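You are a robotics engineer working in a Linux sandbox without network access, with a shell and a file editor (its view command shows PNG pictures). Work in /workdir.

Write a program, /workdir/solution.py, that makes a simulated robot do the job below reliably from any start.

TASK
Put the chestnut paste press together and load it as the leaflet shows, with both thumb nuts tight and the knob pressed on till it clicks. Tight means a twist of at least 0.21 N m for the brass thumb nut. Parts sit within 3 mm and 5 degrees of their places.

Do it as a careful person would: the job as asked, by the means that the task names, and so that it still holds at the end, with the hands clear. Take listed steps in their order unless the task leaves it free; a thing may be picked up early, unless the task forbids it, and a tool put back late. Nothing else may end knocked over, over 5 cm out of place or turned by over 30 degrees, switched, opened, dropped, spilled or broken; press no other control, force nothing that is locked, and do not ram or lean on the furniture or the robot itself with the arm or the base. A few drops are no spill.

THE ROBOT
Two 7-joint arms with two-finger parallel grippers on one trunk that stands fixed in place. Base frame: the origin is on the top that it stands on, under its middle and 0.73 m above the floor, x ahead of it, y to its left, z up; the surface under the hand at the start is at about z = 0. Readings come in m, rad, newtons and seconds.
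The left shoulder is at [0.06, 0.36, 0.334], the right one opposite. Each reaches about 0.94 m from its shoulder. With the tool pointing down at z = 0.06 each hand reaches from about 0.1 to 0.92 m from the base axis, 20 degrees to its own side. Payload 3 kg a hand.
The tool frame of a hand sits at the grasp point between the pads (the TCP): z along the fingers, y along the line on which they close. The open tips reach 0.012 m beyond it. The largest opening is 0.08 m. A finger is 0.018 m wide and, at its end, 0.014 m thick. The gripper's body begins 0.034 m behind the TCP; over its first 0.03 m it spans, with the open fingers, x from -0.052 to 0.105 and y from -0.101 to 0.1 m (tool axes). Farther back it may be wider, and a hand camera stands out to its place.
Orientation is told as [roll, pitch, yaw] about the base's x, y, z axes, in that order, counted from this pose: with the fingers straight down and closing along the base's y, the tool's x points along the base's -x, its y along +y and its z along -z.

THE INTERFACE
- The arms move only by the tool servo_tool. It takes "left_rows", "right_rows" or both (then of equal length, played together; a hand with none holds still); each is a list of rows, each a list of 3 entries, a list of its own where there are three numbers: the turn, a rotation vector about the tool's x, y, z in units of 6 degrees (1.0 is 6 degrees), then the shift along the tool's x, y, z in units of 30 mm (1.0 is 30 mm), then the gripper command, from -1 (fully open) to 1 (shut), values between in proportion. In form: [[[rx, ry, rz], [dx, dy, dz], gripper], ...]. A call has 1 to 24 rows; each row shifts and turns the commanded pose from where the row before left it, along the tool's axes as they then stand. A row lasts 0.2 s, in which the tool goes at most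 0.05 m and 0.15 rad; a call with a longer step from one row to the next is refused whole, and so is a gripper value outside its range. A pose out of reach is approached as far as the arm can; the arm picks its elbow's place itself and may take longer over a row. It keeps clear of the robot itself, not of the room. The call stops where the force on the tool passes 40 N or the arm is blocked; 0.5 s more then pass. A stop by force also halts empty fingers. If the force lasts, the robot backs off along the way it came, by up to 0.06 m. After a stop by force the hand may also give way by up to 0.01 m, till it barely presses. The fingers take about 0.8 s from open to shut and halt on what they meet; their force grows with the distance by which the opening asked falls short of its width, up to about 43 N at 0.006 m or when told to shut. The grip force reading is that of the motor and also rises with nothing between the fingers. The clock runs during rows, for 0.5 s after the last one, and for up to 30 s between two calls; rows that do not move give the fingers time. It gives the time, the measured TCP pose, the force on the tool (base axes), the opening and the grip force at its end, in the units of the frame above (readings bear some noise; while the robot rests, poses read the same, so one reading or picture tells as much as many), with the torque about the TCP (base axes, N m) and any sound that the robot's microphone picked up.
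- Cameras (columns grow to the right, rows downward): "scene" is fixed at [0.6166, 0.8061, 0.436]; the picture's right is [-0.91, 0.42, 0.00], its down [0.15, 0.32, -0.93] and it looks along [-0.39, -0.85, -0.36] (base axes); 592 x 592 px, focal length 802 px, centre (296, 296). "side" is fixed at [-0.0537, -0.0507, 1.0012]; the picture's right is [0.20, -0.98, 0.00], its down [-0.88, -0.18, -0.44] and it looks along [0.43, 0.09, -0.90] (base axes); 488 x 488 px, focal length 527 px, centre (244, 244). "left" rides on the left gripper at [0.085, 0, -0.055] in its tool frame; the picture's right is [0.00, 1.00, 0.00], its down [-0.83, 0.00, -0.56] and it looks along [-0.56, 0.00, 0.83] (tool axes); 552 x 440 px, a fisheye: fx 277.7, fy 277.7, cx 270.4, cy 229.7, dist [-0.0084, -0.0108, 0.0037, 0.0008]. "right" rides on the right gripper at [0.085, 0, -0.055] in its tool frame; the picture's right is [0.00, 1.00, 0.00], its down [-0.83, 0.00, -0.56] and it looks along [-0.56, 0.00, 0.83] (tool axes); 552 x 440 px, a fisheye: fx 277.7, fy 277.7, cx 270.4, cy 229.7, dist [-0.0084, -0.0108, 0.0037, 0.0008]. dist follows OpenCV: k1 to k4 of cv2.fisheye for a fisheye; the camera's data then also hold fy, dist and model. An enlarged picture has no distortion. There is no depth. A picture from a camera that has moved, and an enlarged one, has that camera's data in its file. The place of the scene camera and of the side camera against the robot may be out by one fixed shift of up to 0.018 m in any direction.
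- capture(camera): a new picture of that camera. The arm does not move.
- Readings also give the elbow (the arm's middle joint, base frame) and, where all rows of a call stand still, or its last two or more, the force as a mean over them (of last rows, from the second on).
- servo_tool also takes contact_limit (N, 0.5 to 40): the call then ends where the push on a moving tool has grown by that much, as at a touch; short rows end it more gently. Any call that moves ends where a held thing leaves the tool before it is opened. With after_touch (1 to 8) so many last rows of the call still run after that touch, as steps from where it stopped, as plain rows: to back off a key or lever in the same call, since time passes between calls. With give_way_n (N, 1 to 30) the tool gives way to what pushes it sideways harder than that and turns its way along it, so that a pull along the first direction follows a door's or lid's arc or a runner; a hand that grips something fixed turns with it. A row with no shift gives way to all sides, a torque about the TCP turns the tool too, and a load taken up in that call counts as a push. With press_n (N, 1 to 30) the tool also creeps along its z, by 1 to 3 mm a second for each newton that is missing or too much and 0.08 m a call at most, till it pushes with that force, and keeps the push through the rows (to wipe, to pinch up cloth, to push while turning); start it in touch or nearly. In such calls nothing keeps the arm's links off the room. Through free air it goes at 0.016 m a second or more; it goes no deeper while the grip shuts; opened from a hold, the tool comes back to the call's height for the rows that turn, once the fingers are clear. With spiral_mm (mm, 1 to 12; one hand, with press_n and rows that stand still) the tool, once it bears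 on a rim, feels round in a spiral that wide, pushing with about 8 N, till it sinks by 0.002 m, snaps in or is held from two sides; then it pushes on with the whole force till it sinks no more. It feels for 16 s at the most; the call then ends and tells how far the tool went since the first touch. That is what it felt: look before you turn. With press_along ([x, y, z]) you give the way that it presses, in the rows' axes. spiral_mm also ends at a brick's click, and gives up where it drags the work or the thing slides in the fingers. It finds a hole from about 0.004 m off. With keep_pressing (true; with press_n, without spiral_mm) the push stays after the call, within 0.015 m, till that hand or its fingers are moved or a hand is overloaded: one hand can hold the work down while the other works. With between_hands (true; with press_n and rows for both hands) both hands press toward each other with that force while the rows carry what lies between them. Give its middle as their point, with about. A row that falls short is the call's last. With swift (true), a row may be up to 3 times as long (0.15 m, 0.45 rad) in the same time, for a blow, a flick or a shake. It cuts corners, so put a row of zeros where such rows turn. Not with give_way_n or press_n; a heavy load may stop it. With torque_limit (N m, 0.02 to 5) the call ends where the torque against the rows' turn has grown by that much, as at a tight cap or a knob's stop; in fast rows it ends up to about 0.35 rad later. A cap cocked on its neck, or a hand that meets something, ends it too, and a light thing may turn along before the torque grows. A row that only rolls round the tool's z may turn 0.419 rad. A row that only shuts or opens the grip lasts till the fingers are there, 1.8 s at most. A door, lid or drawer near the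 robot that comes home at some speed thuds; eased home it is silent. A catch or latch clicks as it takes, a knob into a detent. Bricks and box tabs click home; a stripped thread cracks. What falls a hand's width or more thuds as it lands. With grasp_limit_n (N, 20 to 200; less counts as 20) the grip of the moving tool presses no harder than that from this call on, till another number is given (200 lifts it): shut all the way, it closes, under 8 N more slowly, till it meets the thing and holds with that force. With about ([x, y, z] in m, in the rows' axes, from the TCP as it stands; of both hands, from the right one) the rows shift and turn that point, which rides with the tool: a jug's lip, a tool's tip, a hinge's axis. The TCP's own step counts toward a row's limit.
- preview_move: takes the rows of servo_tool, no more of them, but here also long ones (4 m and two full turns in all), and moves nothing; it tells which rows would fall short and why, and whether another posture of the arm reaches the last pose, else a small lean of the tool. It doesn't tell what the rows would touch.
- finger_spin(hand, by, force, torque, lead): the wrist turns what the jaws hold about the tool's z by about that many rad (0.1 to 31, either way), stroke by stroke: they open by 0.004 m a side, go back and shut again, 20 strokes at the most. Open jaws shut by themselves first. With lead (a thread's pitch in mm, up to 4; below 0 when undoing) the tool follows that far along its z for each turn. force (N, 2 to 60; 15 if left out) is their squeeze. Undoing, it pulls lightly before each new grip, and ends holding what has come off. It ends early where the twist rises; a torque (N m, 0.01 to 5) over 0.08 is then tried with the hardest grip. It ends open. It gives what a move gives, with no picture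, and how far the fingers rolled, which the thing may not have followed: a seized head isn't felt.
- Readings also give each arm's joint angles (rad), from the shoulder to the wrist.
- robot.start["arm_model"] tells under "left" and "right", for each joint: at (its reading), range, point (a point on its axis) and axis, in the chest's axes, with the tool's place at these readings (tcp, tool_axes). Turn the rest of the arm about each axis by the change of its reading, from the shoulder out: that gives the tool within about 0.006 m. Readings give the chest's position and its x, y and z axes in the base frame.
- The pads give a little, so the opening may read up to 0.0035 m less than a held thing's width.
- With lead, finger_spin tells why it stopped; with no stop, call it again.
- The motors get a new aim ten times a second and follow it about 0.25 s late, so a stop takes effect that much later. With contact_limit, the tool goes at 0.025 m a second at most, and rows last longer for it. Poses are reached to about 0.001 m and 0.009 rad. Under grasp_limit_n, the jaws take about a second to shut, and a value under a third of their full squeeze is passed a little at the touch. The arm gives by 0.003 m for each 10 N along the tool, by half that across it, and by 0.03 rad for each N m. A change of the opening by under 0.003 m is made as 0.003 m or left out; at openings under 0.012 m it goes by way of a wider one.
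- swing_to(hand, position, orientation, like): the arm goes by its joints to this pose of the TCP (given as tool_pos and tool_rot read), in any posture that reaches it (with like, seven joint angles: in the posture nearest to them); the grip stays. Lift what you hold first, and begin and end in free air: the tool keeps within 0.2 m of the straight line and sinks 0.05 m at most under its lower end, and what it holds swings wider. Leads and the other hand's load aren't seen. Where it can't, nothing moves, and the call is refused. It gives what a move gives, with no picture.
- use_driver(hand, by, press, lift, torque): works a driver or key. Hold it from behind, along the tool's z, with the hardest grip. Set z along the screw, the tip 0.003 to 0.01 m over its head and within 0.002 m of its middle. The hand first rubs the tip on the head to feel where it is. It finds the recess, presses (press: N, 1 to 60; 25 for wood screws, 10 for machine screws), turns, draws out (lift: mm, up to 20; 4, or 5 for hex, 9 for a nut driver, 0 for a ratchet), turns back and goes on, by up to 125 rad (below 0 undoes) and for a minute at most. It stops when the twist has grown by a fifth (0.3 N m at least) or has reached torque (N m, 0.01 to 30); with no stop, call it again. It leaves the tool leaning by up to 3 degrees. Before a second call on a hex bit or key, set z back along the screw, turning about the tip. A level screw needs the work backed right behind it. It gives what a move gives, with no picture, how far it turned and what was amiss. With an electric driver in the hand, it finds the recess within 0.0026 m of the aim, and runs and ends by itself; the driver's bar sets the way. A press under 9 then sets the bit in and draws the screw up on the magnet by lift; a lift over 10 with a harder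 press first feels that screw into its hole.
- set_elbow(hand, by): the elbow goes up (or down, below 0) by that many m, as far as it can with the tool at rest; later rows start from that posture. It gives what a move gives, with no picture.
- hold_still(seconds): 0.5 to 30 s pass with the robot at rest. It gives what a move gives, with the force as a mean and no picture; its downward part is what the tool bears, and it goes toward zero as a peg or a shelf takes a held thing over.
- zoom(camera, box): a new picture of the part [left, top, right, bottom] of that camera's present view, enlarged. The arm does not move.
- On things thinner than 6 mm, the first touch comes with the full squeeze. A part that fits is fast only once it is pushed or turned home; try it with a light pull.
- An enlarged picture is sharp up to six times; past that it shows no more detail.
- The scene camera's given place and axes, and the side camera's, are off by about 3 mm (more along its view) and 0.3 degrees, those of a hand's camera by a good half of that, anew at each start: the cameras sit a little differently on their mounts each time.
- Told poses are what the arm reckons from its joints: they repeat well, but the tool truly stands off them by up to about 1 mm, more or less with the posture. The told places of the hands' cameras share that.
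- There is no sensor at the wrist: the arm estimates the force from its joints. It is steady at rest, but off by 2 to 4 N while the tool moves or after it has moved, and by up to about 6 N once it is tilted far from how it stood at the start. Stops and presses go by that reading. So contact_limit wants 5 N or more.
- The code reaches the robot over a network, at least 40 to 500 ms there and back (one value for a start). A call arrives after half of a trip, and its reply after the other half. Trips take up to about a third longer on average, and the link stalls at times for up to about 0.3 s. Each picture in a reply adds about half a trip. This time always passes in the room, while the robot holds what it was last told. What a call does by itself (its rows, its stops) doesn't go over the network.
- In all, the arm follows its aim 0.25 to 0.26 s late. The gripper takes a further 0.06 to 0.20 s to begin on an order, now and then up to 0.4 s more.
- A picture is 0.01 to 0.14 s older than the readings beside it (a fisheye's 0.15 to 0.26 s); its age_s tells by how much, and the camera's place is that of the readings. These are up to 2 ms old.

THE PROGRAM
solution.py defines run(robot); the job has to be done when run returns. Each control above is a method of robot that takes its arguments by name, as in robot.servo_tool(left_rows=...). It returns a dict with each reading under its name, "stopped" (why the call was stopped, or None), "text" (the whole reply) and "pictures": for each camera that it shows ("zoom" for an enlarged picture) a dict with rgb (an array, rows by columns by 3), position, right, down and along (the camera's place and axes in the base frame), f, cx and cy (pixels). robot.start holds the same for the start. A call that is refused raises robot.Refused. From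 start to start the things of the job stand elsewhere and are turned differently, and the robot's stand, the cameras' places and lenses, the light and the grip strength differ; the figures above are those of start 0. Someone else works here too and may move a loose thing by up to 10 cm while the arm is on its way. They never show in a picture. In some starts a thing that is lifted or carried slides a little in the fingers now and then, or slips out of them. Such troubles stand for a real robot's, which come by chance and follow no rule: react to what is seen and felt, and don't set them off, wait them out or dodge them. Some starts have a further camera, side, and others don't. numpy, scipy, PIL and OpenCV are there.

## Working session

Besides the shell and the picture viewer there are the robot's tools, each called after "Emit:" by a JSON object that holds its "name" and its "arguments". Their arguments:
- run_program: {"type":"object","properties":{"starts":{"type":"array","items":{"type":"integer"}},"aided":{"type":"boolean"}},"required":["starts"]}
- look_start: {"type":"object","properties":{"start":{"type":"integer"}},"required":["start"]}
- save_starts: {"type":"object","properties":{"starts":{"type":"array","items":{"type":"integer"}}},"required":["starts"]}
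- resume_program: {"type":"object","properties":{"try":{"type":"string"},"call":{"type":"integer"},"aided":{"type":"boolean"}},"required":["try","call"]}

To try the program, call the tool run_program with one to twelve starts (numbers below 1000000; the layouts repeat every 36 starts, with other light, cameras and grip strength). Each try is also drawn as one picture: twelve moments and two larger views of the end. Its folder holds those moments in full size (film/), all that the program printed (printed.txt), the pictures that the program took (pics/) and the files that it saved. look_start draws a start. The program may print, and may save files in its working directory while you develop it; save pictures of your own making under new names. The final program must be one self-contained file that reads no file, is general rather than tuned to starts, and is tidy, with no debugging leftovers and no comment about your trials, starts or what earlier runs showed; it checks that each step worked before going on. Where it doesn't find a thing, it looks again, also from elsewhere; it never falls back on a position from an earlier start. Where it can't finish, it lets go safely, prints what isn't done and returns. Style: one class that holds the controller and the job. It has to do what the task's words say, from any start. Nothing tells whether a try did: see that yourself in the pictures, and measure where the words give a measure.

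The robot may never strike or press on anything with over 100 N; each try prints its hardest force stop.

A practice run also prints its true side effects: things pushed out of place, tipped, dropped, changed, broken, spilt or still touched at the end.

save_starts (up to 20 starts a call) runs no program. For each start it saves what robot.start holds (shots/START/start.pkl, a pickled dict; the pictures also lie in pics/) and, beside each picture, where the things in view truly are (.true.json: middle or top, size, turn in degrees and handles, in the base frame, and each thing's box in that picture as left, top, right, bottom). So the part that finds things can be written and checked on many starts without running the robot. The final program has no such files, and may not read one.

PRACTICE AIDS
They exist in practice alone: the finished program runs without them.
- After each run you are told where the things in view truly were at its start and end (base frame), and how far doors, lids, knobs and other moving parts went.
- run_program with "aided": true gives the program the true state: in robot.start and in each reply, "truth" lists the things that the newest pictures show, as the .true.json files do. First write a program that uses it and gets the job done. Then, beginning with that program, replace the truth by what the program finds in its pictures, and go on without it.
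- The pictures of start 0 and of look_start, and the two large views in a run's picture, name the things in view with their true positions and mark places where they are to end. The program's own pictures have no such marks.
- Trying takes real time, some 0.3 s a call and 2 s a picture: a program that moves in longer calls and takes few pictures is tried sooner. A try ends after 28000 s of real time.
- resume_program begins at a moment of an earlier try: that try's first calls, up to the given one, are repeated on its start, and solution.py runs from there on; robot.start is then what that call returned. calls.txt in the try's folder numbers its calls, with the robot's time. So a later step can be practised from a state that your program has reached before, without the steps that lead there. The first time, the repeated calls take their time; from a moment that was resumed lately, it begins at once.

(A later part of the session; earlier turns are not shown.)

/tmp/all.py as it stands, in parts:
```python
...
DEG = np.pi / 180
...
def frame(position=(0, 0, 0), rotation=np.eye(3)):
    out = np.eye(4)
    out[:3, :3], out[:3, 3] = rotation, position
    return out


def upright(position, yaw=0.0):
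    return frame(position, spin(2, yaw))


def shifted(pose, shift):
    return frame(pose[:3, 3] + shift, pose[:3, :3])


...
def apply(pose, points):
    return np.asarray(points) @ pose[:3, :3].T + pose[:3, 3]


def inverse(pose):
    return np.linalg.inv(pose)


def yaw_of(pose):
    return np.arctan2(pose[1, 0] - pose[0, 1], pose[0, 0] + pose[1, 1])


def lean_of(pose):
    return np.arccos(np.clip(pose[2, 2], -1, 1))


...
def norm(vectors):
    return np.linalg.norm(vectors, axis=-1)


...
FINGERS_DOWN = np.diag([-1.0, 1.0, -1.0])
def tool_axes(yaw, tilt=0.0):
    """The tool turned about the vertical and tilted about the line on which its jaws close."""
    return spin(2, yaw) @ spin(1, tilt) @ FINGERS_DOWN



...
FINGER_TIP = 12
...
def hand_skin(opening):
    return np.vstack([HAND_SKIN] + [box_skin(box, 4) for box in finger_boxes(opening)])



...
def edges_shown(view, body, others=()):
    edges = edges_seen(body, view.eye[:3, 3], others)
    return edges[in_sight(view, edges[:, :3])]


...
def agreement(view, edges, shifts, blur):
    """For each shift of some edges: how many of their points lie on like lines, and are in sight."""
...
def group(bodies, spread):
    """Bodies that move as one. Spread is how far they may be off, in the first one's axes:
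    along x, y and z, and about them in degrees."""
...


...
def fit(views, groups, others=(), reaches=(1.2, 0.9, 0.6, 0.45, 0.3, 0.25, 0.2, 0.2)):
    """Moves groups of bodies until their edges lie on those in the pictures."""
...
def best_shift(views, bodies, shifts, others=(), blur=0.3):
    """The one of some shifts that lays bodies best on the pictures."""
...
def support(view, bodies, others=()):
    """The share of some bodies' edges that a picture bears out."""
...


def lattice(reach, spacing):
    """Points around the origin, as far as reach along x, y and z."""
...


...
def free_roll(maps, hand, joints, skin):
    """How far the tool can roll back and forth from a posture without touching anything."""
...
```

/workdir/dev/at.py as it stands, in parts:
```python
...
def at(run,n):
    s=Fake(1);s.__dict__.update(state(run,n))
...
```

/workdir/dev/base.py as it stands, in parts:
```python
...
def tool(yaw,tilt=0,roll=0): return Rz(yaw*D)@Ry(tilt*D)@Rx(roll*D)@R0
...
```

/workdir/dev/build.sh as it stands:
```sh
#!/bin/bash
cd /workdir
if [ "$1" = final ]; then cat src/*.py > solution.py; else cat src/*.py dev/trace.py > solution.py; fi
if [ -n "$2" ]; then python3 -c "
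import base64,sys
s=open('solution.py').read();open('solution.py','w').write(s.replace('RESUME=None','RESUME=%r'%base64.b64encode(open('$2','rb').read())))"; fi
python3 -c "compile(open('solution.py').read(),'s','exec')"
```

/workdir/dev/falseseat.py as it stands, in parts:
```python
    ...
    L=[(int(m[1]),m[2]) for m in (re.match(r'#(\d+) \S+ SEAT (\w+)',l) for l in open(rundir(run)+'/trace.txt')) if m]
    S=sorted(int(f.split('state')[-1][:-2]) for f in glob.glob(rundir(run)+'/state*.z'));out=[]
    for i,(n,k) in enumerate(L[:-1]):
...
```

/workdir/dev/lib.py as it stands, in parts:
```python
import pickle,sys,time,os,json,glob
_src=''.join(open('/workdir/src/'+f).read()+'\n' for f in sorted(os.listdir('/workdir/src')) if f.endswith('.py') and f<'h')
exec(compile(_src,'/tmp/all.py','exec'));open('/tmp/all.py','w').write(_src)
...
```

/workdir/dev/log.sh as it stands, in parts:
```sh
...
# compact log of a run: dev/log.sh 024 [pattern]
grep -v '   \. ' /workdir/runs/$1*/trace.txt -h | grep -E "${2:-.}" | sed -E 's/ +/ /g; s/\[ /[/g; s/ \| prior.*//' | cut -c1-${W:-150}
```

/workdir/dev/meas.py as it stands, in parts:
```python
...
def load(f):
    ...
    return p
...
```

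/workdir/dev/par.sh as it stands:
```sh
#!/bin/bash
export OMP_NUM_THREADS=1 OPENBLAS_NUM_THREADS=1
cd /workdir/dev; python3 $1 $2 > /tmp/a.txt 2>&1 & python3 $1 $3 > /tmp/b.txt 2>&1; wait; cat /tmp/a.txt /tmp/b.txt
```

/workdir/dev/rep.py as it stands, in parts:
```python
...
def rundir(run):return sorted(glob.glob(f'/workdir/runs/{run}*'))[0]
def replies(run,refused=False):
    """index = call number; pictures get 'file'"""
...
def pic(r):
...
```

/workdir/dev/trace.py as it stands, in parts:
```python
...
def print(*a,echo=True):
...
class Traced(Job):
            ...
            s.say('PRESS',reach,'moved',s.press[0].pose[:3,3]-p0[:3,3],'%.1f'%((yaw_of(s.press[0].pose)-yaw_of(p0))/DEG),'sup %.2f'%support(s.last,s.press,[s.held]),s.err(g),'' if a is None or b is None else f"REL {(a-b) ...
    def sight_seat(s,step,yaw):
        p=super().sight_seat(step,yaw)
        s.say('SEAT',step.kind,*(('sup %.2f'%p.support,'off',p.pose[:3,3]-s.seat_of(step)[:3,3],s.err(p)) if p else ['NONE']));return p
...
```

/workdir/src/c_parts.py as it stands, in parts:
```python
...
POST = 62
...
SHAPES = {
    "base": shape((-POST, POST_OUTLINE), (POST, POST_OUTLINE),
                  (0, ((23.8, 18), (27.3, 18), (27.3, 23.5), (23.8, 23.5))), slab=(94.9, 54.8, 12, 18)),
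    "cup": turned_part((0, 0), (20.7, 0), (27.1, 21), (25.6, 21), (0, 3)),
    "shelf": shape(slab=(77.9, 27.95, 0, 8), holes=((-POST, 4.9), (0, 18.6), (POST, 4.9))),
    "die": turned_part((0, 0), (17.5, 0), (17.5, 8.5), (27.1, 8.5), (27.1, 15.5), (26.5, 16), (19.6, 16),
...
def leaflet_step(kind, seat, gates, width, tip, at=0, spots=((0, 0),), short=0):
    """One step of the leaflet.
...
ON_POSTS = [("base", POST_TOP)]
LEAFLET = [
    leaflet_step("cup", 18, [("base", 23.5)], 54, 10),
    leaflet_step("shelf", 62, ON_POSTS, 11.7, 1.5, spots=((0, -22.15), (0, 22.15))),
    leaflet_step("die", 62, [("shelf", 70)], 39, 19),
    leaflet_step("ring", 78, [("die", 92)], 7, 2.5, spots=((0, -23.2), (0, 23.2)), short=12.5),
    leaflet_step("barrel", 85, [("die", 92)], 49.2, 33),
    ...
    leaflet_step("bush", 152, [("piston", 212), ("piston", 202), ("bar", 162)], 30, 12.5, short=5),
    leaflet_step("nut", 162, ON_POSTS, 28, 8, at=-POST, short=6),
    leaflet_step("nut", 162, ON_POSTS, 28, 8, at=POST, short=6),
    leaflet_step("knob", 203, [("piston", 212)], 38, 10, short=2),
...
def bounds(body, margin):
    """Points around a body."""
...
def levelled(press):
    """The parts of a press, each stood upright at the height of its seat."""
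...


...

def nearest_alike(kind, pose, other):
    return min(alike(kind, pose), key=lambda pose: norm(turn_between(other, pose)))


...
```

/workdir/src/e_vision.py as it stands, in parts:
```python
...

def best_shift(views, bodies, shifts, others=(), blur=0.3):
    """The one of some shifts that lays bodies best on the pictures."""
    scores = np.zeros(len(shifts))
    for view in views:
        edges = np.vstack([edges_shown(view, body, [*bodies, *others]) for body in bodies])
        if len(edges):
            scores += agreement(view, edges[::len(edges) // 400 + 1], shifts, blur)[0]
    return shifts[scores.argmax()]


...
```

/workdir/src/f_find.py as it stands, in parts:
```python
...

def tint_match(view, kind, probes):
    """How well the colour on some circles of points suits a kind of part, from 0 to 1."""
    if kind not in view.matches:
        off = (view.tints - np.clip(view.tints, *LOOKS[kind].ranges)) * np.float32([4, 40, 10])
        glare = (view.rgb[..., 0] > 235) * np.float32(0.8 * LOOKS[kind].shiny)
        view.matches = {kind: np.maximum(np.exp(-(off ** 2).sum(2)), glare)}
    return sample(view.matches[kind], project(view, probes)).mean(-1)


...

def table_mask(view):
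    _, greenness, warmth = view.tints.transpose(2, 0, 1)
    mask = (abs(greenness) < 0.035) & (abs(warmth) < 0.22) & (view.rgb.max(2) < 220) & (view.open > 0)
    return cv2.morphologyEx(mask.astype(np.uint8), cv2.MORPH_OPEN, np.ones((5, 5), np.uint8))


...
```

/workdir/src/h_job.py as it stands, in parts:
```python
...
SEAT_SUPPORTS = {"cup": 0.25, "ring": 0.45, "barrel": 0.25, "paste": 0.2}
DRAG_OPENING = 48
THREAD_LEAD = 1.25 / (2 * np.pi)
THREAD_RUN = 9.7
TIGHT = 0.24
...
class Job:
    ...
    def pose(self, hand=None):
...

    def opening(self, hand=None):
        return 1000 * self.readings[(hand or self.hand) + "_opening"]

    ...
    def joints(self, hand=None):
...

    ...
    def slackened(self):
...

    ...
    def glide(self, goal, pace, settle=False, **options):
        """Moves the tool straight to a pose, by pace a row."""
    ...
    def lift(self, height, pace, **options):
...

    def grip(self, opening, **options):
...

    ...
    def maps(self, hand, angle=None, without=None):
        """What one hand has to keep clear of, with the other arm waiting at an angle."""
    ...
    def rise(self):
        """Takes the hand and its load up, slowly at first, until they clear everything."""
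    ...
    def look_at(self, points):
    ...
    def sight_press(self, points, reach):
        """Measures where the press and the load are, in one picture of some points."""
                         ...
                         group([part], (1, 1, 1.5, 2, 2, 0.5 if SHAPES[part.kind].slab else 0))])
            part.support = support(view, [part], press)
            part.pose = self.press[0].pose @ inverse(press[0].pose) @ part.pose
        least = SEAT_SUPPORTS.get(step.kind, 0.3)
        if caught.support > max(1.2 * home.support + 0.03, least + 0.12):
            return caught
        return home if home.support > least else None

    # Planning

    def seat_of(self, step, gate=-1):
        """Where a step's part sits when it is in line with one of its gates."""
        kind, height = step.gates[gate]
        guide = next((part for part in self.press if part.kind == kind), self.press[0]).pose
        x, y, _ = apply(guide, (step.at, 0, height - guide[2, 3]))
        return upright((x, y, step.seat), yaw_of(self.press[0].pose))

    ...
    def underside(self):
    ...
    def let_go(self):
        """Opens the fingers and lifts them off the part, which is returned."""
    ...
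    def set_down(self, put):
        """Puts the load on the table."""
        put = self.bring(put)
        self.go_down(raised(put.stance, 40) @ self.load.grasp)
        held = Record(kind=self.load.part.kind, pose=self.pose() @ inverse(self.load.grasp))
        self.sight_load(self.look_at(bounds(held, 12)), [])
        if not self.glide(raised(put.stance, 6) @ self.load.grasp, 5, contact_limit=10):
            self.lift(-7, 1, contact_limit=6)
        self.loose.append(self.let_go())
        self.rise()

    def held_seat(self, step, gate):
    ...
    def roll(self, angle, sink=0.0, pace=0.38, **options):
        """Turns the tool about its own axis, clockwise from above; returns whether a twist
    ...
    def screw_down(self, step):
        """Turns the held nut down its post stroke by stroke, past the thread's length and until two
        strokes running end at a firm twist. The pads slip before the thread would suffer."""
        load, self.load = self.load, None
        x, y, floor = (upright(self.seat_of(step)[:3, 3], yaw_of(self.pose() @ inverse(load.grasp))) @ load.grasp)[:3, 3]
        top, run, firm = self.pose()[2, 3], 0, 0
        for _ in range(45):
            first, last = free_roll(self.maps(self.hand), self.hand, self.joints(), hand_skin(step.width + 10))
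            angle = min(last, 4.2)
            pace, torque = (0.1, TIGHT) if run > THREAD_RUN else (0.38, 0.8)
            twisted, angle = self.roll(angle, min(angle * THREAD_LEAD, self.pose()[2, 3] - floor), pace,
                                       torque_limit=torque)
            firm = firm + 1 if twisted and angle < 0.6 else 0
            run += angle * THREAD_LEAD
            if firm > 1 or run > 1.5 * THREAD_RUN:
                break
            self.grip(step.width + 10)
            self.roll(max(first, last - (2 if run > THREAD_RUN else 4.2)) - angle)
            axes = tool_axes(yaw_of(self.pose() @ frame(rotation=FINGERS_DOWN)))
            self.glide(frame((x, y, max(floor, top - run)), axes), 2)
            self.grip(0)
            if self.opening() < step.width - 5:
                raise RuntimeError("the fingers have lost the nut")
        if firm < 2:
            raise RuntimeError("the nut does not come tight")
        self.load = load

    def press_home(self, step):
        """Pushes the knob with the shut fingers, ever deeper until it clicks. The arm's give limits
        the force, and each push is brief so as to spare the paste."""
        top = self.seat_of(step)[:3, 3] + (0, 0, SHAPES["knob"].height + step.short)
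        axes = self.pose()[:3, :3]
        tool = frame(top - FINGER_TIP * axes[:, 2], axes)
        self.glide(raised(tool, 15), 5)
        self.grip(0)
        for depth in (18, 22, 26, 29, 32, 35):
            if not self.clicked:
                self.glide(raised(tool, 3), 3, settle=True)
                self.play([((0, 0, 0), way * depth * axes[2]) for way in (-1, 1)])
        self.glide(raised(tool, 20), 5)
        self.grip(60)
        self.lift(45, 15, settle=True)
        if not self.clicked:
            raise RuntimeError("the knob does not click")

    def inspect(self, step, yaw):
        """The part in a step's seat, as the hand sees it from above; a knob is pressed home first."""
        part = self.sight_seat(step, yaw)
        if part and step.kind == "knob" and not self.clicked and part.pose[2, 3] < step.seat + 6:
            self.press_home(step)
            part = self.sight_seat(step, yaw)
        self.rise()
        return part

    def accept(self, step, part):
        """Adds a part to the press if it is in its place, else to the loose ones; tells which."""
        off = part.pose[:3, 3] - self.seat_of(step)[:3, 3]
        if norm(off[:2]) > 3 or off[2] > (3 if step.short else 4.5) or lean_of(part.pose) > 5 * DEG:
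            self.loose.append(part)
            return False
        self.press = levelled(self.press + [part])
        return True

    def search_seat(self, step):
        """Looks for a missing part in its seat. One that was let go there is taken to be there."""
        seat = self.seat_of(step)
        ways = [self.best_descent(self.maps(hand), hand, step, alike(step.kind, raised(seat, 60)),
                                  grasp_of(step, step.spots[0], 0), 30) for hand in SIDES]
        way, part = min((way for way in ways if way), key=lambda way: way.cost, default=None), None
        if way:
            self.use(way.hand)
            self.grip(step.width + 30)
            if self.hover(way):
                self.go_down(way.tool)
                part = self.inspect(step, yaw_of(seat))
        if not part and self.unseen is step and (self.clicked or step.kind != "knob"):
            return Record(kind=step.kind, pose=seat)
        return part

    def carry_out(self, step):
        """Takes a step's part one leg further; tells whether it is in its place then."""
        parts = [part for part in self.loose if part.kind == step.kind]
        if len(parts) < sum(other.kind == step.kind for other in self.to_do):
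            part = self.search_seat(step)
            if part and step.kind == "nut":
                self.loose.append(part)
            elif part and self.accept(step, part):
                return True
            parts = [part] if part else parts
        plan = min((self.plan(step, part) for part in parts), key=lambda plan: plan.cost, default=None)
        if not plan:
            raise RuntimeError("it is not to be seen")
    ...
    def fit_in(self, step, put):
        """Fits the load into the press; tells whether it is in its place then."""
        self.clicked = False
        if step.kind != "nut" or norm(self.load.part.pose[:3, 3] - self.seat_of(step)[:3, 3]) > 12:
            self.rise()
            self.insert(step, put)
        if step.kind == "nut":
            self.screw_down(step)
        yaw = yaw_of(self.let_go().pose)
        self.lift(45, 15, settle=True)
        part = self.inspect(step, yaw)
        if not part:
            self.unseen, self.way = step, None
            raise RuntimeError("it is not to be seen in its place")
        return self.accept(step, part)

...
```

View /workdir/pics/a.png

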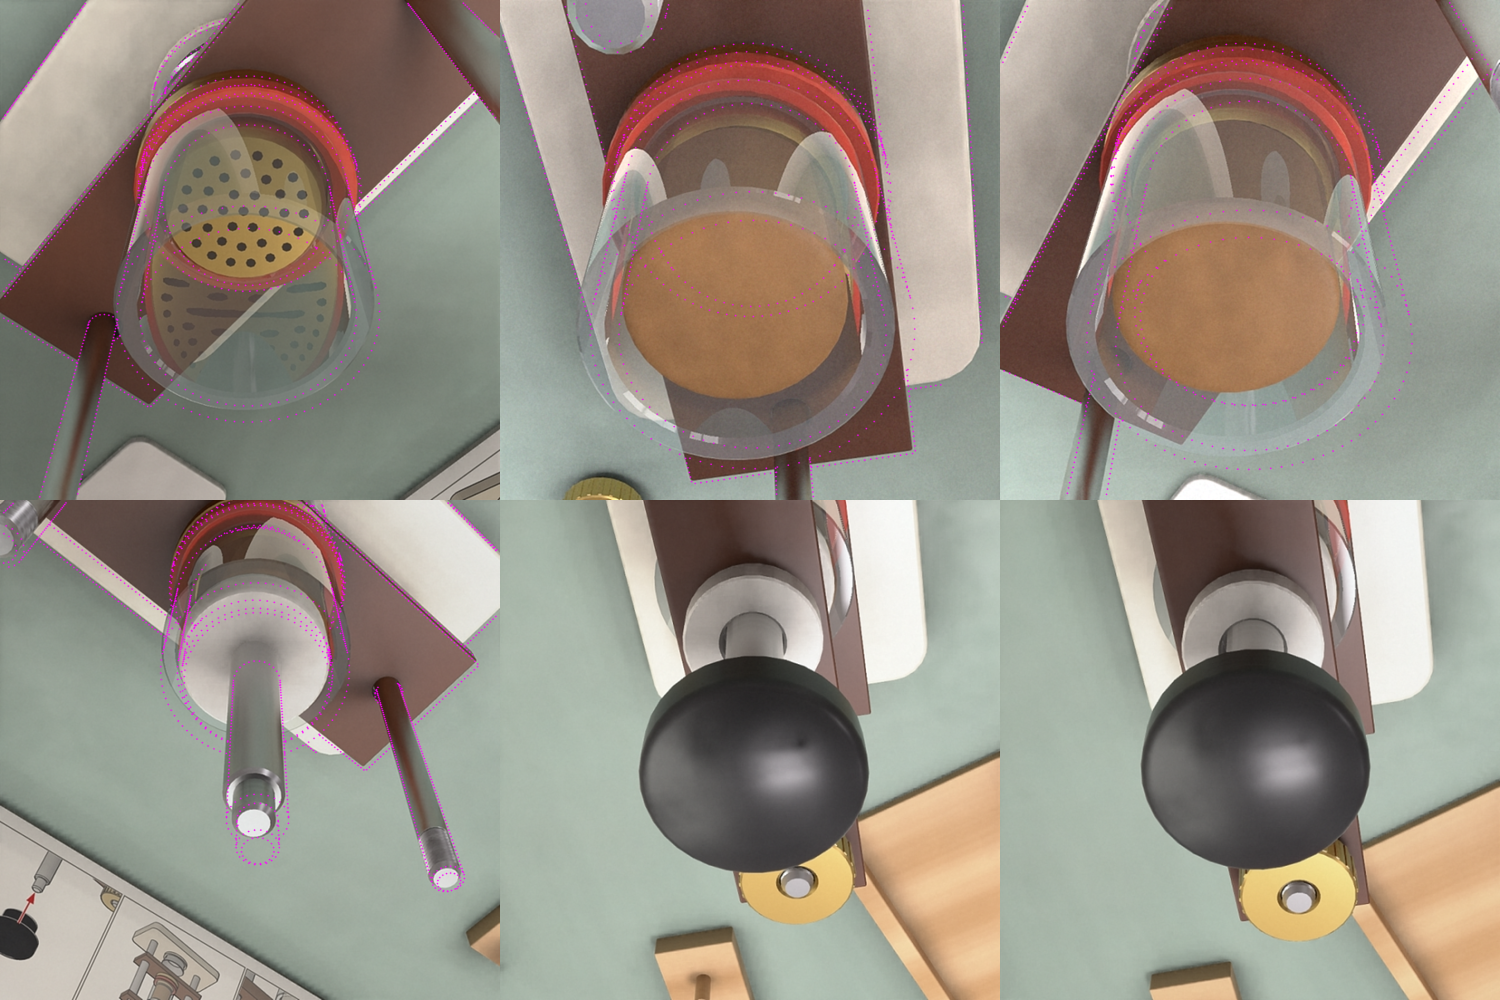

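```bash
cd /workdir && sed -n '/^#600 /,/^#862 /p' runs/044_start2/trace.txt | sed -E 's/ +/ /g; s/\| prior.*//' | grep -vE "swing|survey|w=3[78]|grip<screw.*w=26" | cut -c1-140
```

```text
#600 1240s . r go_down<take [ 574.9 -246.8 75. ] w=39.4 F [ 2.1 -1.7 0.7] 
#601 1243s . r go_down<take [ 574.8 -247. 51.6] w=39.4 F [1.4 0. 1.2] 
#602 1243s PART nut moved [0.8 1. 0. ] like 0.35 ERR nut [ 0.4 -0.1 0. ] lean 0.0/0
#603 1246s . r take [ 575.4 -246.2 30.2] w=39.4 F [ 0.4 -0.4 2.6] 
#604 1248s . r take [ 575.4 -245.8 20.8] w=39.4 F [ 1.8 -1.4 1.6] 
#605 1249s . r grip<take [ 575.4 -245.9 20.8] w=26.4 F [ 1.9 -1. 1.8] 
#606 1252s . r rise<fit_in [ 575.5 -246.4 288.4] u=267.6 w=26.4 F [ 1.2 -1.6 -1.1] 
#608 1257s . r hover<bring [390.3 129.9 287.9] u=267.1 w=26.2 F [ 1.4 -2.8 0.9] 
#609 1257s . hover ok r [389.7 129.7 188. ] 2.1 [ 1. 0.2 -0. 2. 0. 1. -0.8] [ 1. 0.3 -0. 2.1 0. 0.8 -0.8]
#610 1257s LOAD nut change [-1.5 -0.1 4.8] [-0. 0.2 0. ] sup 0.66 ERR nut [-0.4 -0. -1.8] lean 0.1/0 
#610 1257s PRESS 8 moved [ 0.8 -0.6 -1.5] -0.5 sup 0.69 ERR base [ 0.9 -0.8 -1.5] lean 0.1/0 dyaw 0.1 REL [-1.3 0.7 0.3]
#611 1260s . r go_down<look_over_seat [390.2 126.4 264.1] u=238.5 w=26.2 F [2.1 1.4 1.5] 
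#612 1263s . r go_down<look_over_seat [390.6 127.4 239.3] u=213.7 w=26.2 F [ 0.6 -0.8 1.9] 
#613 1263s LOAD nut change [ 0.3 -0. -0.2] [-0.1 0. -0. ] sup 0.71 ERR nut [ 0.1 -0. -1. ] lean 0.5/0 
#613 1263s PRESS 3 moved [-0.3 0.2 -0.3] -0.1 sup 0.79 ERR base [ 0.6 -0.5 -1.8] lean 0.1/0 dyaw 0.0 REL [-0.5 0.5 -0.7]
#614 1266s . r pass_gate<insert [390.3 127.9 214.9] u=189.6 w=26.2 F [ 0. -0.9 1.7] 
#615 1268s . r pass_gate<insert [390.1 127.7 209.9] u=184.6 w=26.2 F [ 2. -1.8 -0.1] 
#616 1269s . r pass_gate<insert [390.5 127.7 206.6] u=181.3 w=26.2 F [ 1.8 -2.1 1.4] 
#617 1270s . r pass_gate<insert [390.2 127.9 203.9] u=178.6 w=26.2 F [ 2. -1.2 1.7] 
#618 1273s . r lower_to<pass_gate [390. 127. 196.5] u=171.2 w=26.2 F [ 0.8 -0.9 0. ] 
#619 1274s . r slide_home<insert [390.2 127.2 195.1] u=169.8 w=26.2 F [ 0.9 0.5 -0.7] 
#620 1276s . r lower_to<slide_home [390.5 127.6 193.7] u=168.4 w=26.2 F [1.2 0.5 1.2] STOP the force on the tool changed by as much as was a
#621 1278s . r roll<screw_down [389.3 129. 193.4] w=26.2 F [1.3 3.6 0.1] tq -0.13 
#626 1289s . r roll<screw_down [389.8 127.1 195.2] w=0.0 F [ 1.5 -0.6 0.2] tq -0.18 STOP the held thing left the tool; the commanded pose is
#631 1299s . r roll<screw_down [390.2 128.6 192. ] w=26.4 F [ 1.4 2.6 -0.5] tq -0.23 
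#636 1310s . r roll<screw_down [390.4 128.2 191.8] w=26.2 F [1.7 2.8 1.3] tq -0.22 
#641 1322s . r roll<screw_down [389.2 128.9 191. ] w=26.2 F [-0.2 2.1 1.6] tq -0.33 
#646 1333s . r roll<screw_down [390.2 128.5 190.1] w=26.2 F [ 0.2 -1.2 1.2] tq -0.33 
#651 1345s . r roll<screw_down [390.6 128.2 188.7] w=26.2 F [3.6 0.8 2.3] tq -0.2 
#656 1356s . r roll<screw_down [390.4 128.4 187.7] w=26.2 F [0.5 2.1 1.6] tq -0.18 
#661 1368s . r roll<screw_down [390.5 128.3 187.3] w=26.2 F [0.6 0.9 1.4] tq -0.06 
#666 1379s . r roll<screw_down [390.8 128. 186.3] w=26.2 F [3.3 5.5 0.7] tq -0.24 
#671 1391s . r roll<screw_down [390.3 128.1 188.2] w=7.2 F [-0.1 0.6 1.5] tq -0.27 STOP the held thing left the tool; the commanded pose is 
#676 1400s . r roll<screw_down [391.5 127.8 190.2] w=0.0 F [ 1.3 -2.8 0.2] tq -0.39 STOP the held thing left the tool; the commanded pose is
#681 1409s . r roll<screw_down [391.5 127.1 190.1] w=0.0 F [ 1.2 -0.6 1.5] tq -0.29 STOP the held thing left the tool; the commanded pose is
#686 1417s . r roll<screw_down [390.7 127.8 188.4] w=7.2 F [2.9 0.2 3.4] tq -0.16 STOP the held thing left the tool; the commanded pose is n
#691 1427s . r roll<screw_down [391. 127.8 188. ] w=7.2 F [-0.7 -3.9 4.9] tq -0.12 
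#696 1438s . r roll<screw_down [390.6 127.9 188. ] w=7.2 F [0.5 0.3 3.3] tq -0.33 STOP the held thing left the tool; the commanded pose is n
#701 1446s . r roll<screw_down [390.7 127.9 190.1] w=0.0 F [ 2.2 -0.9 1.1] tq -0.28 STOP the held thing left the tool; the commanded pose is
#705 1452s . r grip<screw_down [390.8 127.4 190.1] w=0.0 F [ 0. -2.7 5.9] 
nut: the fingers have lost the nut
#706 1454s . r grip<free_hand [390.8 127.3 190. ] w=8.0 F [ 1.6 -0.9 0.6] 
#707 1457s . r rise<free_hand [390.4 127.7 273.9] w=8.0 F [ 1.6 -0.9 0. ] 
#763 1570s SURVEY cpu 56 base [333.8 102.7] 23 knob(321,-316):0.76
#763 1570s ===== nut
#764 1603s . r grip<search_seat [429.5 -30.4 366.9] w=58.0 F [ 0.9 -1.3 -1. ] 
#766 1608s . r hover<search_seat [390.9 127.2 288. ] w=58.0 F [ 1.3 -2.6 2.1] 
#767 1608s . hover ok r [390.6 127.4 242. ] 0.7 [ 1. 0.2 -0. 2. 0. 1. -1.2] [ 1. 0.2 -0. 2. 0. 0.9 -1.2]
#768 1610s . r go_down<search_seat [390. 127.6 265.3] w=58.0 F [ 2.4 -1.9 1.1] 
#769 1612s . r go_down<search_seat [390.7 127.4 242.6] w=58.0 F [-0.4 -0.4 4.3] 
#770 1612s SEAT nut sup 0.70 off [-0. 0. -0.3] ERR nut [ 0.2 0.6 -0.3] lean 0.4/0
#771 1615s . r rise<inspect [390.6 127.5 276.6] w=58.0 F [ 0.4 0.1 -0.8] 
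#771 1615s PLAN nut cost 4.8 left tilt 0 pick 1.8 put 2.4 cpu 1
#775 1627s . l grip [ 91.4 808.4 747.1] w=40.0 F [-1.9 -1.5 -0.1] 
#778 1634s . l hover [391. 127.3 287.5] w=40.0 F [-1.4 -1.4 -0.7] 
#779 1634s . hover ok l [390.5 127.5 181.7] 1.8 [ 0.6 -0.4 -0. 2.6 -0. 0.9 -1.6] [ 0.6 -0.2 -0. 2.7 -0. 0.6 -1.6]
#780 1634s PART nut moved [0.1 0.8 0.4] like 0.63 ERR nut [-0. -0.4 0.1] lean 0.4/0
#781 1637s . l go_down<take [390. 128.7 237.2] w=40.0 F [-1. -1.3 -0.8] 
#782 1640s . l go_down<take [390.5 128.2 213.6] w=40.0 F [-1.3 -1. -1.2] 
#783 1640s PART nut moved [ 0.4 0. -0.2] like 0.66 ERR nut [ 0.3 -0.1 -0.1] lean 0.4/0
#784 1643s . l take [390.8 128.5 193. ] w=40.0 F [-2.4 -0.9 -0.1] 
#785 1645s . l take [391.4 128.2 182.1] w=40.0 F [-2.1 -0.5 -0.2] 
#786 1646s . l grip<take [390.9 128.6 182.3] w=26.4 F [-3.4 0.2 -0.7] 
#787 1649s . l roll<screw_down [391.9 127.8 182.4] w=26.4 F [-2.7 -2.9 -0.9] tq 0.23 
#792 1662s . l roll<screw_down [391.1 128.3 182.3] w=26.4 F [-0.8 3.6 2.1] tq 0.29 
#797 1676s . l roll<screw_down [390.9 128.2 182.2] w=26.4 F [-2.7 1.2 0.2] tq 0.27 
#802 1689s . l roll<screw_down [391.3 128. 182.4] w=26.4 F [-0.2 3.7 0.9] tq 0.1 
#807 1701s . l roll<screw_down [391.3 128.1 182.3] w=26.4 F [-2. 2.1 0. ] tq -0.09 
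#812 1712s . l roll<screw_down [391.4 128. 182.5] w=26.6 F [ 0.5 4.6 -0.6] tq 0.09 
#817 1726s . l roll<screw_down [390.9 128.2 182.3] w=26.6 F [-1. 3.7 0.3] tq 0.18 
#822 1739s . l roll<screw_down [391. 128.2 182.3] w=26.8 F [-1.5 3.5 1. ] tq 0.03 
#827 1751s . l roll<screw_down [390.8 128.2 182.6] w=26.8 F [-1.9 -0.5 -0.1] tq 0.13 
#832 1762s . l roll<screw_down [391.1 128. 182.3] w=26.8 F [-0.9 1.2 -0.6] tq 0.26 
#837 1775s . l roll<screw_down [390.9 128.1 182.4] w=26.4 F [-2.4 -0.3 1. ] tq -0.12 
#842 1788s . l roll<screw_down [391.1 128.1 182.3] w=26.4 F [ 0.7 -1.2 -0.1] tq -0.04 
#847 1801s . l roll<screw_down [390.9 128. 182.6] w=26.4 F [-0.7 2. -1. ] tq 0.09 
#852 1809s . l roll<screw_down [390.7 127.6 182. ] w=26.4 F [-2.7 -1.9 0.3] tq 0.1 STOP the torque grew by the amount asked; the commanded p
#857 1817s . l roll<screw_down [391. 127.4 183.4] w=26.4 F [-3.7 -3.1 0.6] tq 0.03 STOP the torque grew by the amount asked; the commanded p
#858 1818s . l grip<let_go [391. 127.5 183.3] w=36.4 F [-3.3 -2.5 0.6] 
#859 1820s . l let_go<fit_in [390.6 127.7 197. ] w=36.4 F [-2.3 -1.5 -0.2] 
#860 1822s . l fit_in [390.8 128.4 242.1] w=36.4 F [-1.8 -1.1 -1.2] 
#861 1822s SEAT nut sup 0.66 off [0.2 0.3 0.3] ERR nut [-0.2 -0.1 0.3] lean 0.5/0
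#862 1825s . l rise<inspect [391. 128. 276.1] w=36.4 F [-1.4 -1.9 -0.2] 
```

```bash
cd /workdir && cat > dev/slides.py <<'EOF'
import re,glob,sys,numpy as np
for f in sorted(glob.glob('/workdir/runs/0[3-9]*/trace.txt')+glob.glob('/workdir/runs/031*/printed.txt')):
    if len(sys.argv)>1 and f.split('/')[3][:3]<sys.argv[1]:continue
    o=[]
    for l in open(f):
        m=re.search(r'LOAD (\w+) change \[([^\]]*)\] \[([^\]]*)\]',l)
        if m:
            d=np.array(m[2].split(),float);r=np.array(m[3].split(),float)
            if np.linalg.norm(d)>2.2 or np.linalg.norm(r)>2.5:o.append(f"{m[1]} {d} {r}")
    if o:print(f.split('/')[3],'; '.join(o))
EOF
python3 dev/slides.py; grep -n "levelled\|moved_press\|self.press" src/*.py | cut -c1-170
```

```text
031_start0 cup [-1.4  0.   2.1] [0.  0.3 0. ]
031_start0 cup [-1.4  0.   2.1] [0.  0.3 0. ]
034_start6 cup [-1.3  0.1  2.1] [ 0.4  0.7 -0. ]
035_start10 cup [-1.9 -0.   1.4] [0.2 1.  0. ]
042_start11 cup [-2. -0.  2.] [ 0.   0.3 -0. ]; ring [4.3 0.4 0.2] [ 0.2  0.1 -0. ]
043_start13 cup [-1.9  0.   2.1] [-0.3  0.6 -0. ]
044_start0 cup [-1.2 -0.   2.2] [-0.   0.3  0. ]
044_start2 cup [-0.4 -0.3  3.3] [-0.2 -0.1 -0. ]; paste [-2.9 -0.1  5.4] [0.  0.1 0. ]; sleeve [-1.7 -0.9  1.3] [-0.6 -1.2 -0. ]; bar [-0.3 -0.1  2.4] [-0.2  2.1 -0. ]; nut [-1.5 -0.1  4.8] [-0.   0.2  0. ]
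044_start5 cup [-1.6  0.1  2.9] [0.3 0.4 0. ]
src/c_parts.py:154:def levelled(press):
src/c_parts.py:162:def moved_press(press, base):
src/h_job.py:38:        self.press = []
src/h_job.py:137:        for part in self.loose + self.press:
src/h_job.py:232:        if not self.press:
src/h_job.py:234:        for part in self.press[:1] + self.loose:
src/h_job.py:256:        for base in self.press[:1] + find(views, "base", self.room.within & covered, [(0, 0)]):
src/h_job.py:257:            press = moved_press(self.press or [base], base.pose)
src/h_job.py:261:                self.press, best = levelled(press), score
src/h_job.py:262:        return bool(self.press)
src/h_job.py:269:            for other in self.press[:1] + self.loose:
src/h_job.py:279:        others = [other for other in self.loose + self.press if other is not part]
src/h_job.py:309:        held = self.sight_load(view, self.press)
src/h_job.py:310:        shift = best_shift([view], self.press, lattice((reach, reach, 0), reach / 8), [held], reach / 12)
src/h_job.py:311:        kept, slid = ([Record(kind=part.kind, pose=shifted(part.pose, way)) for part in self.press] for way in (0, shift))
src/h_job.py:318:        self.press = seen
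src/h_job.py:324:        shift = best_shift([view], [home], lattice((2, 2, 12), 0.7) + (0, 0, 14), self.press)
src/h_job.py:327:            press = [Record(kind=other.kind, pose=other.pose) for other in self.press]
src/h_job.py:331:            part.pose = self.press[0].pose @ inverse(press[0].pose) @ part.pose
src/h_job.py:342:        guide = next((part for part in self.press if part.kind == kind), self.press[0]).pose
src/h_job.py:344:        return upright((x, y, step.seat), yaw_of(self.press[0].pose))
src/h_job.py:368:        for other in self.loose + self.press:
src/h_job.py:439:        job.press = moved_press(self.press, base)
src/h_job.py:446:        return [Record(poses=[self.press[0].pose], gone=gone, reserved=footprint(part, 130), cost=2 * len(gone))
src/h_job.py:451:        base, options = self.press[0].pose, []
src/h_job.py:452:        fixed = ~self.room.bare & ~np.any([footprint(other, 20) for other in self.loose + self.press], 0)
src/h_job.py:453:        fixed |= (self.room.heights > 8) | (robot_heights() > 0) & ~footprint(self.press[0], 14)
src/h_job.py:581:        self.press = moved_press(self.press, plan.end)
src/h_job.py:628:            points = apply(self.press[0].pose, list(product((-POST, POST), [0], (0, POST_TOP))))
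src/h_job.py:652:        self.sight_press(bounds(self.press[0], 0), 8)
src/h_job.py:665:        off = apply(self.press[0].pose, (step.at, 0, step.seat)) - self.seat_of(step)[:3, 3]
src/h_job.py:730:            self.press_home(step)
src/h_job.py:741:        self.press = levelled(self.press + [part])
src/h_job.py:774:        if stuck or crampedness(self.press[0].pose) > 1:
```

```bash
cd /workdir && cp -r src /tmp/src_before && dev/e <<'EOF'
import re
def between(f,a,b):
    s=open('/workdir/src/'+f).read();i=s.index(a);return s[i:s.index(b,i)]
sub('C',between('c_parts.py','def levelled(press)','def nearest_alike'),'''def levelled(pose):
    return upright(pose[:3, 3] * (1, 1, 0), yaw_of(pose))


def moved_press(press, base):
    """The parts of a press, each in the middle of its seat, with the base in a pose."""
    base = nearest_alike("base", base, press[0].pose)
    seats = [(0, 0, 0)] + [(step.at, 0, step.seat) for step in LEAFLET]
    return [Record(kind=part.kind, pose=base @ frame(seat)) for part, seat in zip(press, seats)]


''')
sub('C','''    leaflet_step("nut", 162, ON_POSTS, 28, 8, at=-POST, short=6),
    leaflet_step("nut", 162, ON_POSTS, 28, 8, at=POST, short=6),''','''    leaflet_step("nut", 162, ON_POSTS, 28, 3, at=-POST, short=6),
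    leaflet_step("nut", 162, ON_POSTS, 28, 3, at=POST, short=6),''')
sub('E','''def best_shift(views, bodies, shifts, others=(), blur=0.3):
    """The one of some shifts that lays bodies best on the pictures."""
    scores = np.zeros(len(shifts))
    for view in views:
        edges = np.vstack([edges_shown(view, body, [*bodies, *others]) for body in bodies])
        if len(edges):
            scores += agreement(view, edges[::len(edges) // 400 + 1], shifts, blur)[0]
    return shifts[scores.argmax()]
''','''def best_shift(view, bodies, shifts, others=(), blur=0.3, stiffness=0.001):
    """The one of some shifts that lays bodies best on a picture; stiffness weighs against long ones."""
    scores = -stiffness * norm(shifts) ** 2
    edges = np.vstack([edges_shown(view, body, [*bodies, *others]) for body in bodies])
    if len(edges):
        scores += agreement(view, edges[::len(edges) // 400 + 1], shifts, blur)[0]
    return shifts[scores.argmax()]
''')
sub('F','''def table_mask(view):''','''def press_in(view, press, reach, others=()):
    """A press as one close picture shows it: the whole within reach of where it was, and each part
    within the play of its seat."""
    kept = moved_press(press, press[0].pose)
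    shift = best_shift(view, kept, lattice((reach, reach, 0), reach / 8), others, reach / 12)
    slid = moved_press(press, shifted(press[0].pose, shift))
    for whole in (kept, slid):
        fit([view], [group(whole, PRESS_SPREAD)], others, reaches=(1.2, 0.9, 0.6, 0.45))
    seen = slid if support(view, slid, others) > 1.1 * support(view, kept, others) + 0.02 else kept
    for part in seen[:0:-1]:
        part.pose = shifted(part.pose, best_shift(view, [part], SEAT_PLAY, [*seen, *others], 0.2, 1))
    plays = [group([part], play_of(part.kind)) for part in seen[1:]]
    fit([view], [group(seen, PRESS_SPREAD), *plays], others, reaches=(0.6, 0.45, 0.3, 0.25, 0.2, 0.2))
    return seen


def play_of(kind):
    lean = 1.5 if kind in ("paste", "piston", "knob") else 0
    return 0.5, 0.5, 0.4, lean, lean, 0.3 if SHAPES[kind].slab else 0


def table_mask(view):''')
sub('F','''

def tint_match(''','''PRESS_SPREAD = (2, 2, 1, 0.2, 0.2, 1)
SEAT_PLAY = lattice((2.4, 2.4, 0), 0.25)


def tint_match(''')
sub('H',between('h_job.py','        shift = best_shift([view], self.press, lattice((reach','    # Planning'),'''        seen = press_in(view, self.press, reach, [held])
        if support(view, seen, [held]) < 0.2:
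            raise RuntimeError("the press is not where it was")
        self.press = seen

    def sight_seat(self, step):
        """The part that sits in a step's seat or is caught just above it; None if none is seen."""
        part = Record(kind=step.kind, pose=self.seat_of(step))
        view = self.look_at(bounds(part, 20))
        *self.press, home = press_in(view, self.press + [part], 3)
        shift = best_shift(view, [home], lattice((3, 3, 12), 0.7) + (0, 0, 13), self.press)
        caught = Record(kind=step.kind, pose=shifted(home.pose, shift))
        fit([view], [group([caught], (1, 1, 1.5, 2, 2, 0.5 if SHAPES[step.kind].slab else 0))], self.press)
        for part in (home, caught):
            part.support = support(view, [part], self.press)
        least = SEAT_SUPPORTS.get(step.kind, 0.3)
        if caught.support > max(1.2 * home.support + 0.03, least + 0.12):
            return caught
        return home if home.support > least else None

''')
sub('H','''self.press, best = levelled(press), score''','''self.press, best = moved_press(press, levelled(press[0].pose)), score''')
sub('H','''        self.press = levelled(self.press + [part])''','''        self.press = moved_press(self.press + [part], levelled(self.press[0].pose))''')
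sub('H','''        off = part.pose[:3, 3] - self.seat_of(step)[:3, 3]
        if norm(off[:2]) > 3 or off[2] > (3 if step.short else 4.5) or lean_of(part.pose) > 5 * DEG:''','''        off = part.pose[:3, 3] - apply(self.press[0].pose, (step.at, 0, step.seat))
        if norm(off[:2]) > 4 or off[2] > (3.5 if step.short else 4.5) or lean_of(part.pose) > 6 * DEG:''')
sub('H','''    def inspect(self, step, yaw):
        """The part in a step's seat, as the hand sees it from above; a knob is pressed home first."""
        part = self.sight_seat(step, yaw)''','''    def inspect(self, step):
        """The part in a step's seat, as the hand sees it from above; a knob is pressed home first."""
        part = self.sight_seat(step)''')
sub('H','''            part = self.sight_seat(step, yaw)
        self.rise()''','''            part = self.sight_seat(step)
        self.rise()''')
sub('H','self.inspect(step, yaw_of(seat))','self.inspect(step)')
sub('H','''        yaw = yaw_of(self.let_go().pose)
        self.lift(45, 15, settle=True)
        part = self.inspect(step, yaw)''','''        self.let_go()
        self.lift(45, 15, settle=True)
        part = self.inspect(step)''')
sub('H',between('h_job.py','        load, self.load = self.load, None\n','    def press_home'),'''        x, y, _ = self.seat_of(step)[:3, 3]
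        top, run, firm = self.underside() + step.tip + FINGER_TIP + 2, 0, 0
        load, self.load = self.load, None
        for _ in range(60):
            stroke, pace, torque = (2, 0.1, TIGHT) if run > THREAD_RUN else (4.2, 0.38, 0.8)
            self.grip(step.width + 10)
            first, last = free_roll(self.maps(self.hand), self.hand, self.joints(), hand_skin(step.width + 10))
            first = max(first, last - stroke)
            self.roll(first)
            axes = tool_axes(yaw_of(self.pose() @ frame(rotation=FINGERS_DOWN)))
            self.glide(frame((x, y, max(OVER_PISTON, top - run)), axes), 2)
            self.grip(0)
            if self.opening() < step.width - 5:
                raise RuntimeError("the fingers have lost the nut")
            sink = min((last - first) * THREAD_LEAD, self.pose()[2, 3] - OVER_PISTON)
            twisted, angle = self.roll(last - first, sink, pace, torque_limit=torque)
            firm = firm + 1 if twisted and angle < 0.6 and not self.slackened() else 0
            run += angle * THREAD_LEAD
            if firm > 1:
                self.load = load
                return
            if run > 1.5 * THREAD_RUN:
                break
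        raise RuntimeError("the nut does not come tight")

''')
sub('H','''THREAD_LEAD =''','''OVER_PISTON = 182
THREAD_LEAD =''')
sub('H','''        if len(parts) < sum(other.kind == step.kind for other in self.to_do):
            part = self.search_seat(step)''','''        if self.unseen is step or len(parts) < sum(other.kind == step.kind for other in self.to_do):
            part = self.search_seat(step)''')
sub('T','''    def sight_seat(s,step,yaw):
        p=super().sight_seat(step,yaw)''','''    def sight_seat(s,step):
        p=super().sight_seat(step)''')
EOF
sed -i 's/best_shift(\[view\]/best_shift(view/' src/*.py; dev/build.sh; grep -n "unseen" src/h_job.py; cat dev/rep.py | head -30; grep -n "def tpose" -A4 dev/lib.py
```

```text
50:        self.unseen = None
751:        if not part and self.unseen is step and (self.clicked or step.kind != "knob"):
758:        if self.unseen is step or len(parts) < sum(other.kind == step.kind for other in self.to_do):
802:            self.unseen, self.way = step, None
import pickle,glob,cv2,numpy as np
from PIL import Image
def rundir(run):return sorted(glob.glob(f'/workdir/runs/{run}*'))[0]
def replies(run,refused=False):
    """index = call number; pictures get 'file'"""
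    d=rundir(run);f=open(d+'/replies.pkl','rb');out=[]
    while True:
        try:out.append(pickle.load(f))
        except EOFError:break
    fs=[x for x in sorted(glob.glob(d+'/pics/*.png'),key=lambda x:int(x.split('/')[-1].split('_')[0])) if '/000_' not in x]
    for n,k,r in out[1:]:
        if isinstance(r,dict):
            for p in r['pictures'].values():p['file']=fs.pop(0)
    for k,p in out[0][2]['pictures'].items():p['file']=f'{d}/pics/000_{k}.png'
    return out if refused else [x for x in out if not isinstance(x[2],str)]
def pic(r):
    p=dict(next(iter(r['pictures'].values())));p['rgb']=np.array(Image.open(p['file']).convert('RGB'));return p
def state(run,n):
    import zlib;return pickle.loads(zlib.decompress(open(f'{rundir(run)}/state{n}.z','rb').read()))[1]
7:def tpose(t):
8-    k=NAMES[t['name']];c=np.array(t['centre'])*1000
9-    return upright((c[0],c[1],(c[2]-SHAPES[k].height/2+t['foot_top_z'][0]*1000)/2),t['yaw']*DEG)
10-_a=34.2*DEG;_M=np.array([[0,1,0],[-np.cos(_a),0,-np.sin(_a)],[-np.sin(_a),0,np.cos(_a)]]).T
11-TOLD={'left':frame((85.8,-.75,-55.3),_M),'right':frame((84.65,-.75,-55.3),_M)}
```

```bash
cd /workdir && dev/e <<'EOF'
sub('H','''        """Looks for a missing part in its seat. One that was let go there is taken to be there."""''','''        """Looks for a missing part in its seat."""''')
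sub('H','''        way, part = min((way for way in ways if way), key=lambda way: way.cost, default=None), None
''','''        way = min((way for way in ways if way), key=lambda way: way.cost, default=None)
''')
sub('H','''                part = self.inspect(step)
        if not part and self.unseen is step and (self.clicked or step.kind != "knob"):
            return Record(kind=step.kind, pose=seat)
        return part
''','''                return self.inspect(step)
        return None
''')
sub('H','''        if self.unseen is step or len(parts) < sum(other.kind == step.kind for other in self.to_do):
            part = self.search_seat(step)
''','''        missing = len(parts) < sum(other.kind == step.kind for other in self.to_do)
        if missing or self.unseen:
            part = self.search_seat(step) or (self.unseen if missing or self.doubts else None)
''')
sub('H','''        self.let_go()
        self.lift(45, 15, settle=True)
        part = self.inspect(step)
        if not part:
            self.unseen, self.way = step, None
            raise RuntimeError("it is not to be seen in its place")
        return self.accept(step, part)
''','''        self.let_go()
        self.lift(45, 15, settle=True)
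        part, assumed = self.inspect(step), Record(kind=step.kind, pose=self.seat_of(step))
        if part or self.clicked:
            return self.accept(step, assumed if self.clicked else part)
        self.unseen, self.way = None if step.kind == "knob" else assumed, None
        raise RuntimeError("it is not to be seen in its place")
''')
sub('H','''        self.doubts = []

    def pinch''','''        self.doubts, self.unseen = [], None

    def pinch''')
sub('H','''        self.press = moved_press(self.press + [part], levelled(self.press[0].pose))
''','''        self.press = moved_press(self.press + [part], levelled(self.press[0].pose))
        self.doubts, self.unseen = [], None
''')
sub('H','''        part, assumed = self.inspect(step), Record(kind=step.kind, pose=self.seat_of(step))
''','''        part, assumed = self.inspect(step), seated(step, self.press[0].pose)
''')
sub('H','''        off = part.pose[:3, 3] - apply(self.press[0].pose, (step.at, 0, step.seat))
        if norm''','''        off = (part.pose - seated(step, self.press[0].pose).pose)[:3, 3]
        if norm''')
sub('H','''        off = apply(self.press[0].pose, (step.at, 0, step.seat)) - self.seat_of(step)[:3, 3]''','''        off = (seated(step, self.press[0].pose).pose - self.seat_of(step))[:3, 3] * (1, 1, 0)''')
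sub('H','''        part = Record(kind=step.kind, pose=self.seat_of(step))
        view''','''        part = seated(step, self.press[0].pose)
        view''')
sub('C','''def moved_press(''','''def seated(step, base):
    return Record(kind=step.kind, pose=base @ frame((step.at, 0, step.seat)))


def moved_press(''')
sub('C','''    seats = [(0, 0, 0)] + [(step.at, 0, step.seat) for step in LEAFLET]
    return [Record(kind=part.kind, pose=base @ frame(seat)) for part, seat in zip(press, seats)]
''','''    return [Record(kind="base", pose=base)] + [seated(step, base) for step in LEAFLET[:len(press) - 1]]
''')
EOF
cat > dev/replay.py <<'EOF'
# re-run the press vision on recorded pictures
from plantest3 import *
import re
from rep import replies,pic
for run in sys.argv[1:]:
    R=replies(run);S=sorted(int(f.split('state')[-1][:-2]) for f in glob.glob(rundir(run)+'/state*.z'));out=[];out2=[];cur=None;t0=time.time();cnt=0
    for l in open(rundir(run)+'/trace.txt'):
        m=re.match(r'#(\d+) \S+ (SEAT|PRESS) (\w+)',l)
        if not m:continue
        n=int(m[1]);k=max(x for x in S if x<n)
        if k!=cur:s=at(run,k);cur=k;once=True
        s.hand=R[n][1]['camera'];s.w=1000*next(x[2][s.hand+'_opening'] for x in R[n::-1] if s.hand+'_opening' in x[2]);v=s.view(pic(R[n][2]));s.look_at=lambda p:v;s.pose=lambda:v.tool;step=s.to_do[0];cnt+=1
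        def true(kind,c):
            T=[np.array(t['centre'])*1000 for t in R[n][2]['truth'] if NAMES.get(t['name'])==kind]
            return min(T,key=lambda t:norm(t-c)) if T else np.full(3,np.nan)
        def err(b):c=apply(b.pose,(0,0,SHAPES[b.kind].height/2));return c-true(b.kind,c)
        if m[2]=='PRESS':
            c=true(step.kind,v.tool[:3,3]);yaw=yaw_of(v.tool@frame(rotation=FINGERS_DOWN))
            if np.isnan(c[0]):continue
            s.load=Record(part=Record(kind=step.kind),step=step,opening=s.w,grasp=inverse(upright(c-(0,0,SHAPES[step.kind].height/2+.8),yaw))@v.tool);s.check_load=lambda:0
            try:s.sight_press(np.zeros((1,3)),int(m[3]))
            except RuntimeError as e:out.append(str(e));continue
            if m[3]=='3' and once:
                once=False;g=next(p for p in s.press if p.kind==step.gates[0][0]);e=err(Record(kind=step.kind,pose=v.tool@inverse(s.load.grasp)))-err(g)
                old=re.search(r'REL \[([^\]]*)',l);old=norm((v.tool[:3,:3]@np.array(old[1].split(),float))[:2]) if old else np.nan
                out.append(f"{step.kind[:4]} {old:.1f}>{norm(e[:2]):.1f}")
        else:
            p=s.sight_seat(step);out2.append(f"{step.kind[:4]} "+('NONE' if not p else '%.2f/%.1f/%.0f'%(p.support,norm((err(p)-err(s.press[0]))[:2]),p.pose[2,3]-step.seat-s.press[0].pose[2,3])))
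    print(run,'%.1fs'%((time.time()-t0)/cnt),' '.join(out),'\n   ',' '.join(out2),flush=True)
EOF
dev/par.sh replay.py "044_start5 044_start0 043_start13 042_start11" "044_start2 044_start4 043_start10 034_start3"
```

```text
Traceback (most recent call last):
  File "/workdir/dev/replay.py", line 11, in <module>
    if k!=cur:s=at(run,k);cur=k;once=True
                ~~^^^^^^^
  File "/workdir/dev/at.py", line 12, in at
    s=Fake(1);s.__dict__.update(state(run,n))
  File "/workdir/dev/plantest2.py", line 8, in __init__
    B=[Record(kind=NAMES[t['name']],pose=tpose(t)) for t in T if t['name'] in NAMES];s.press=[b for b in B if b.kind=='base'];s.loose=[b for b in B if b.kind!='base'];s.press=levelled(s.press)
                                                                                                                                                                               ~~~~~~~~^^^^^^^^^
  File "/tmp/all.py", line 373, in levelled
    return upright(pose[:3, 3] * (1, 1, 0), yaw_of(pose))
                   ~~~~^^^^^^^
TypeError: list indices must be integers or slices, not tuple
Traceback (most recent call last):
  File "/workdir/dev/replay.py", line 11, in <module>
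    if k!=cur:s=at(run,k);cur=k;once=True
                ~~^^^^^^^
  File "/workdir/dev/at.py", line 12, in at
    s=Fake(1);s.__dict__.update(state(run,n))
  File "/workdir/dev/plantest2.py", line 8, in __init__
    B=[Record(kind=NAMES[t['name']],pose=tpose(t)) for t in T if t['name'] in NAMES];s.press=[b for b in B if b.kind=='base'];s.loose=[b for b in B if b.kind!='base'];s.press=levelled(s.press)
                                                                                                                                                                               ~~~~~~~~^^^^^^^^^
  File "/tmp/all.py", line 373, in levelled
    return upright(pose[:3, 3] * (1, 1, 0), yaw_of(pose))
                   ~~~~^^^^^^^
TypeError: list indices must be integers or slices, not tuple
```

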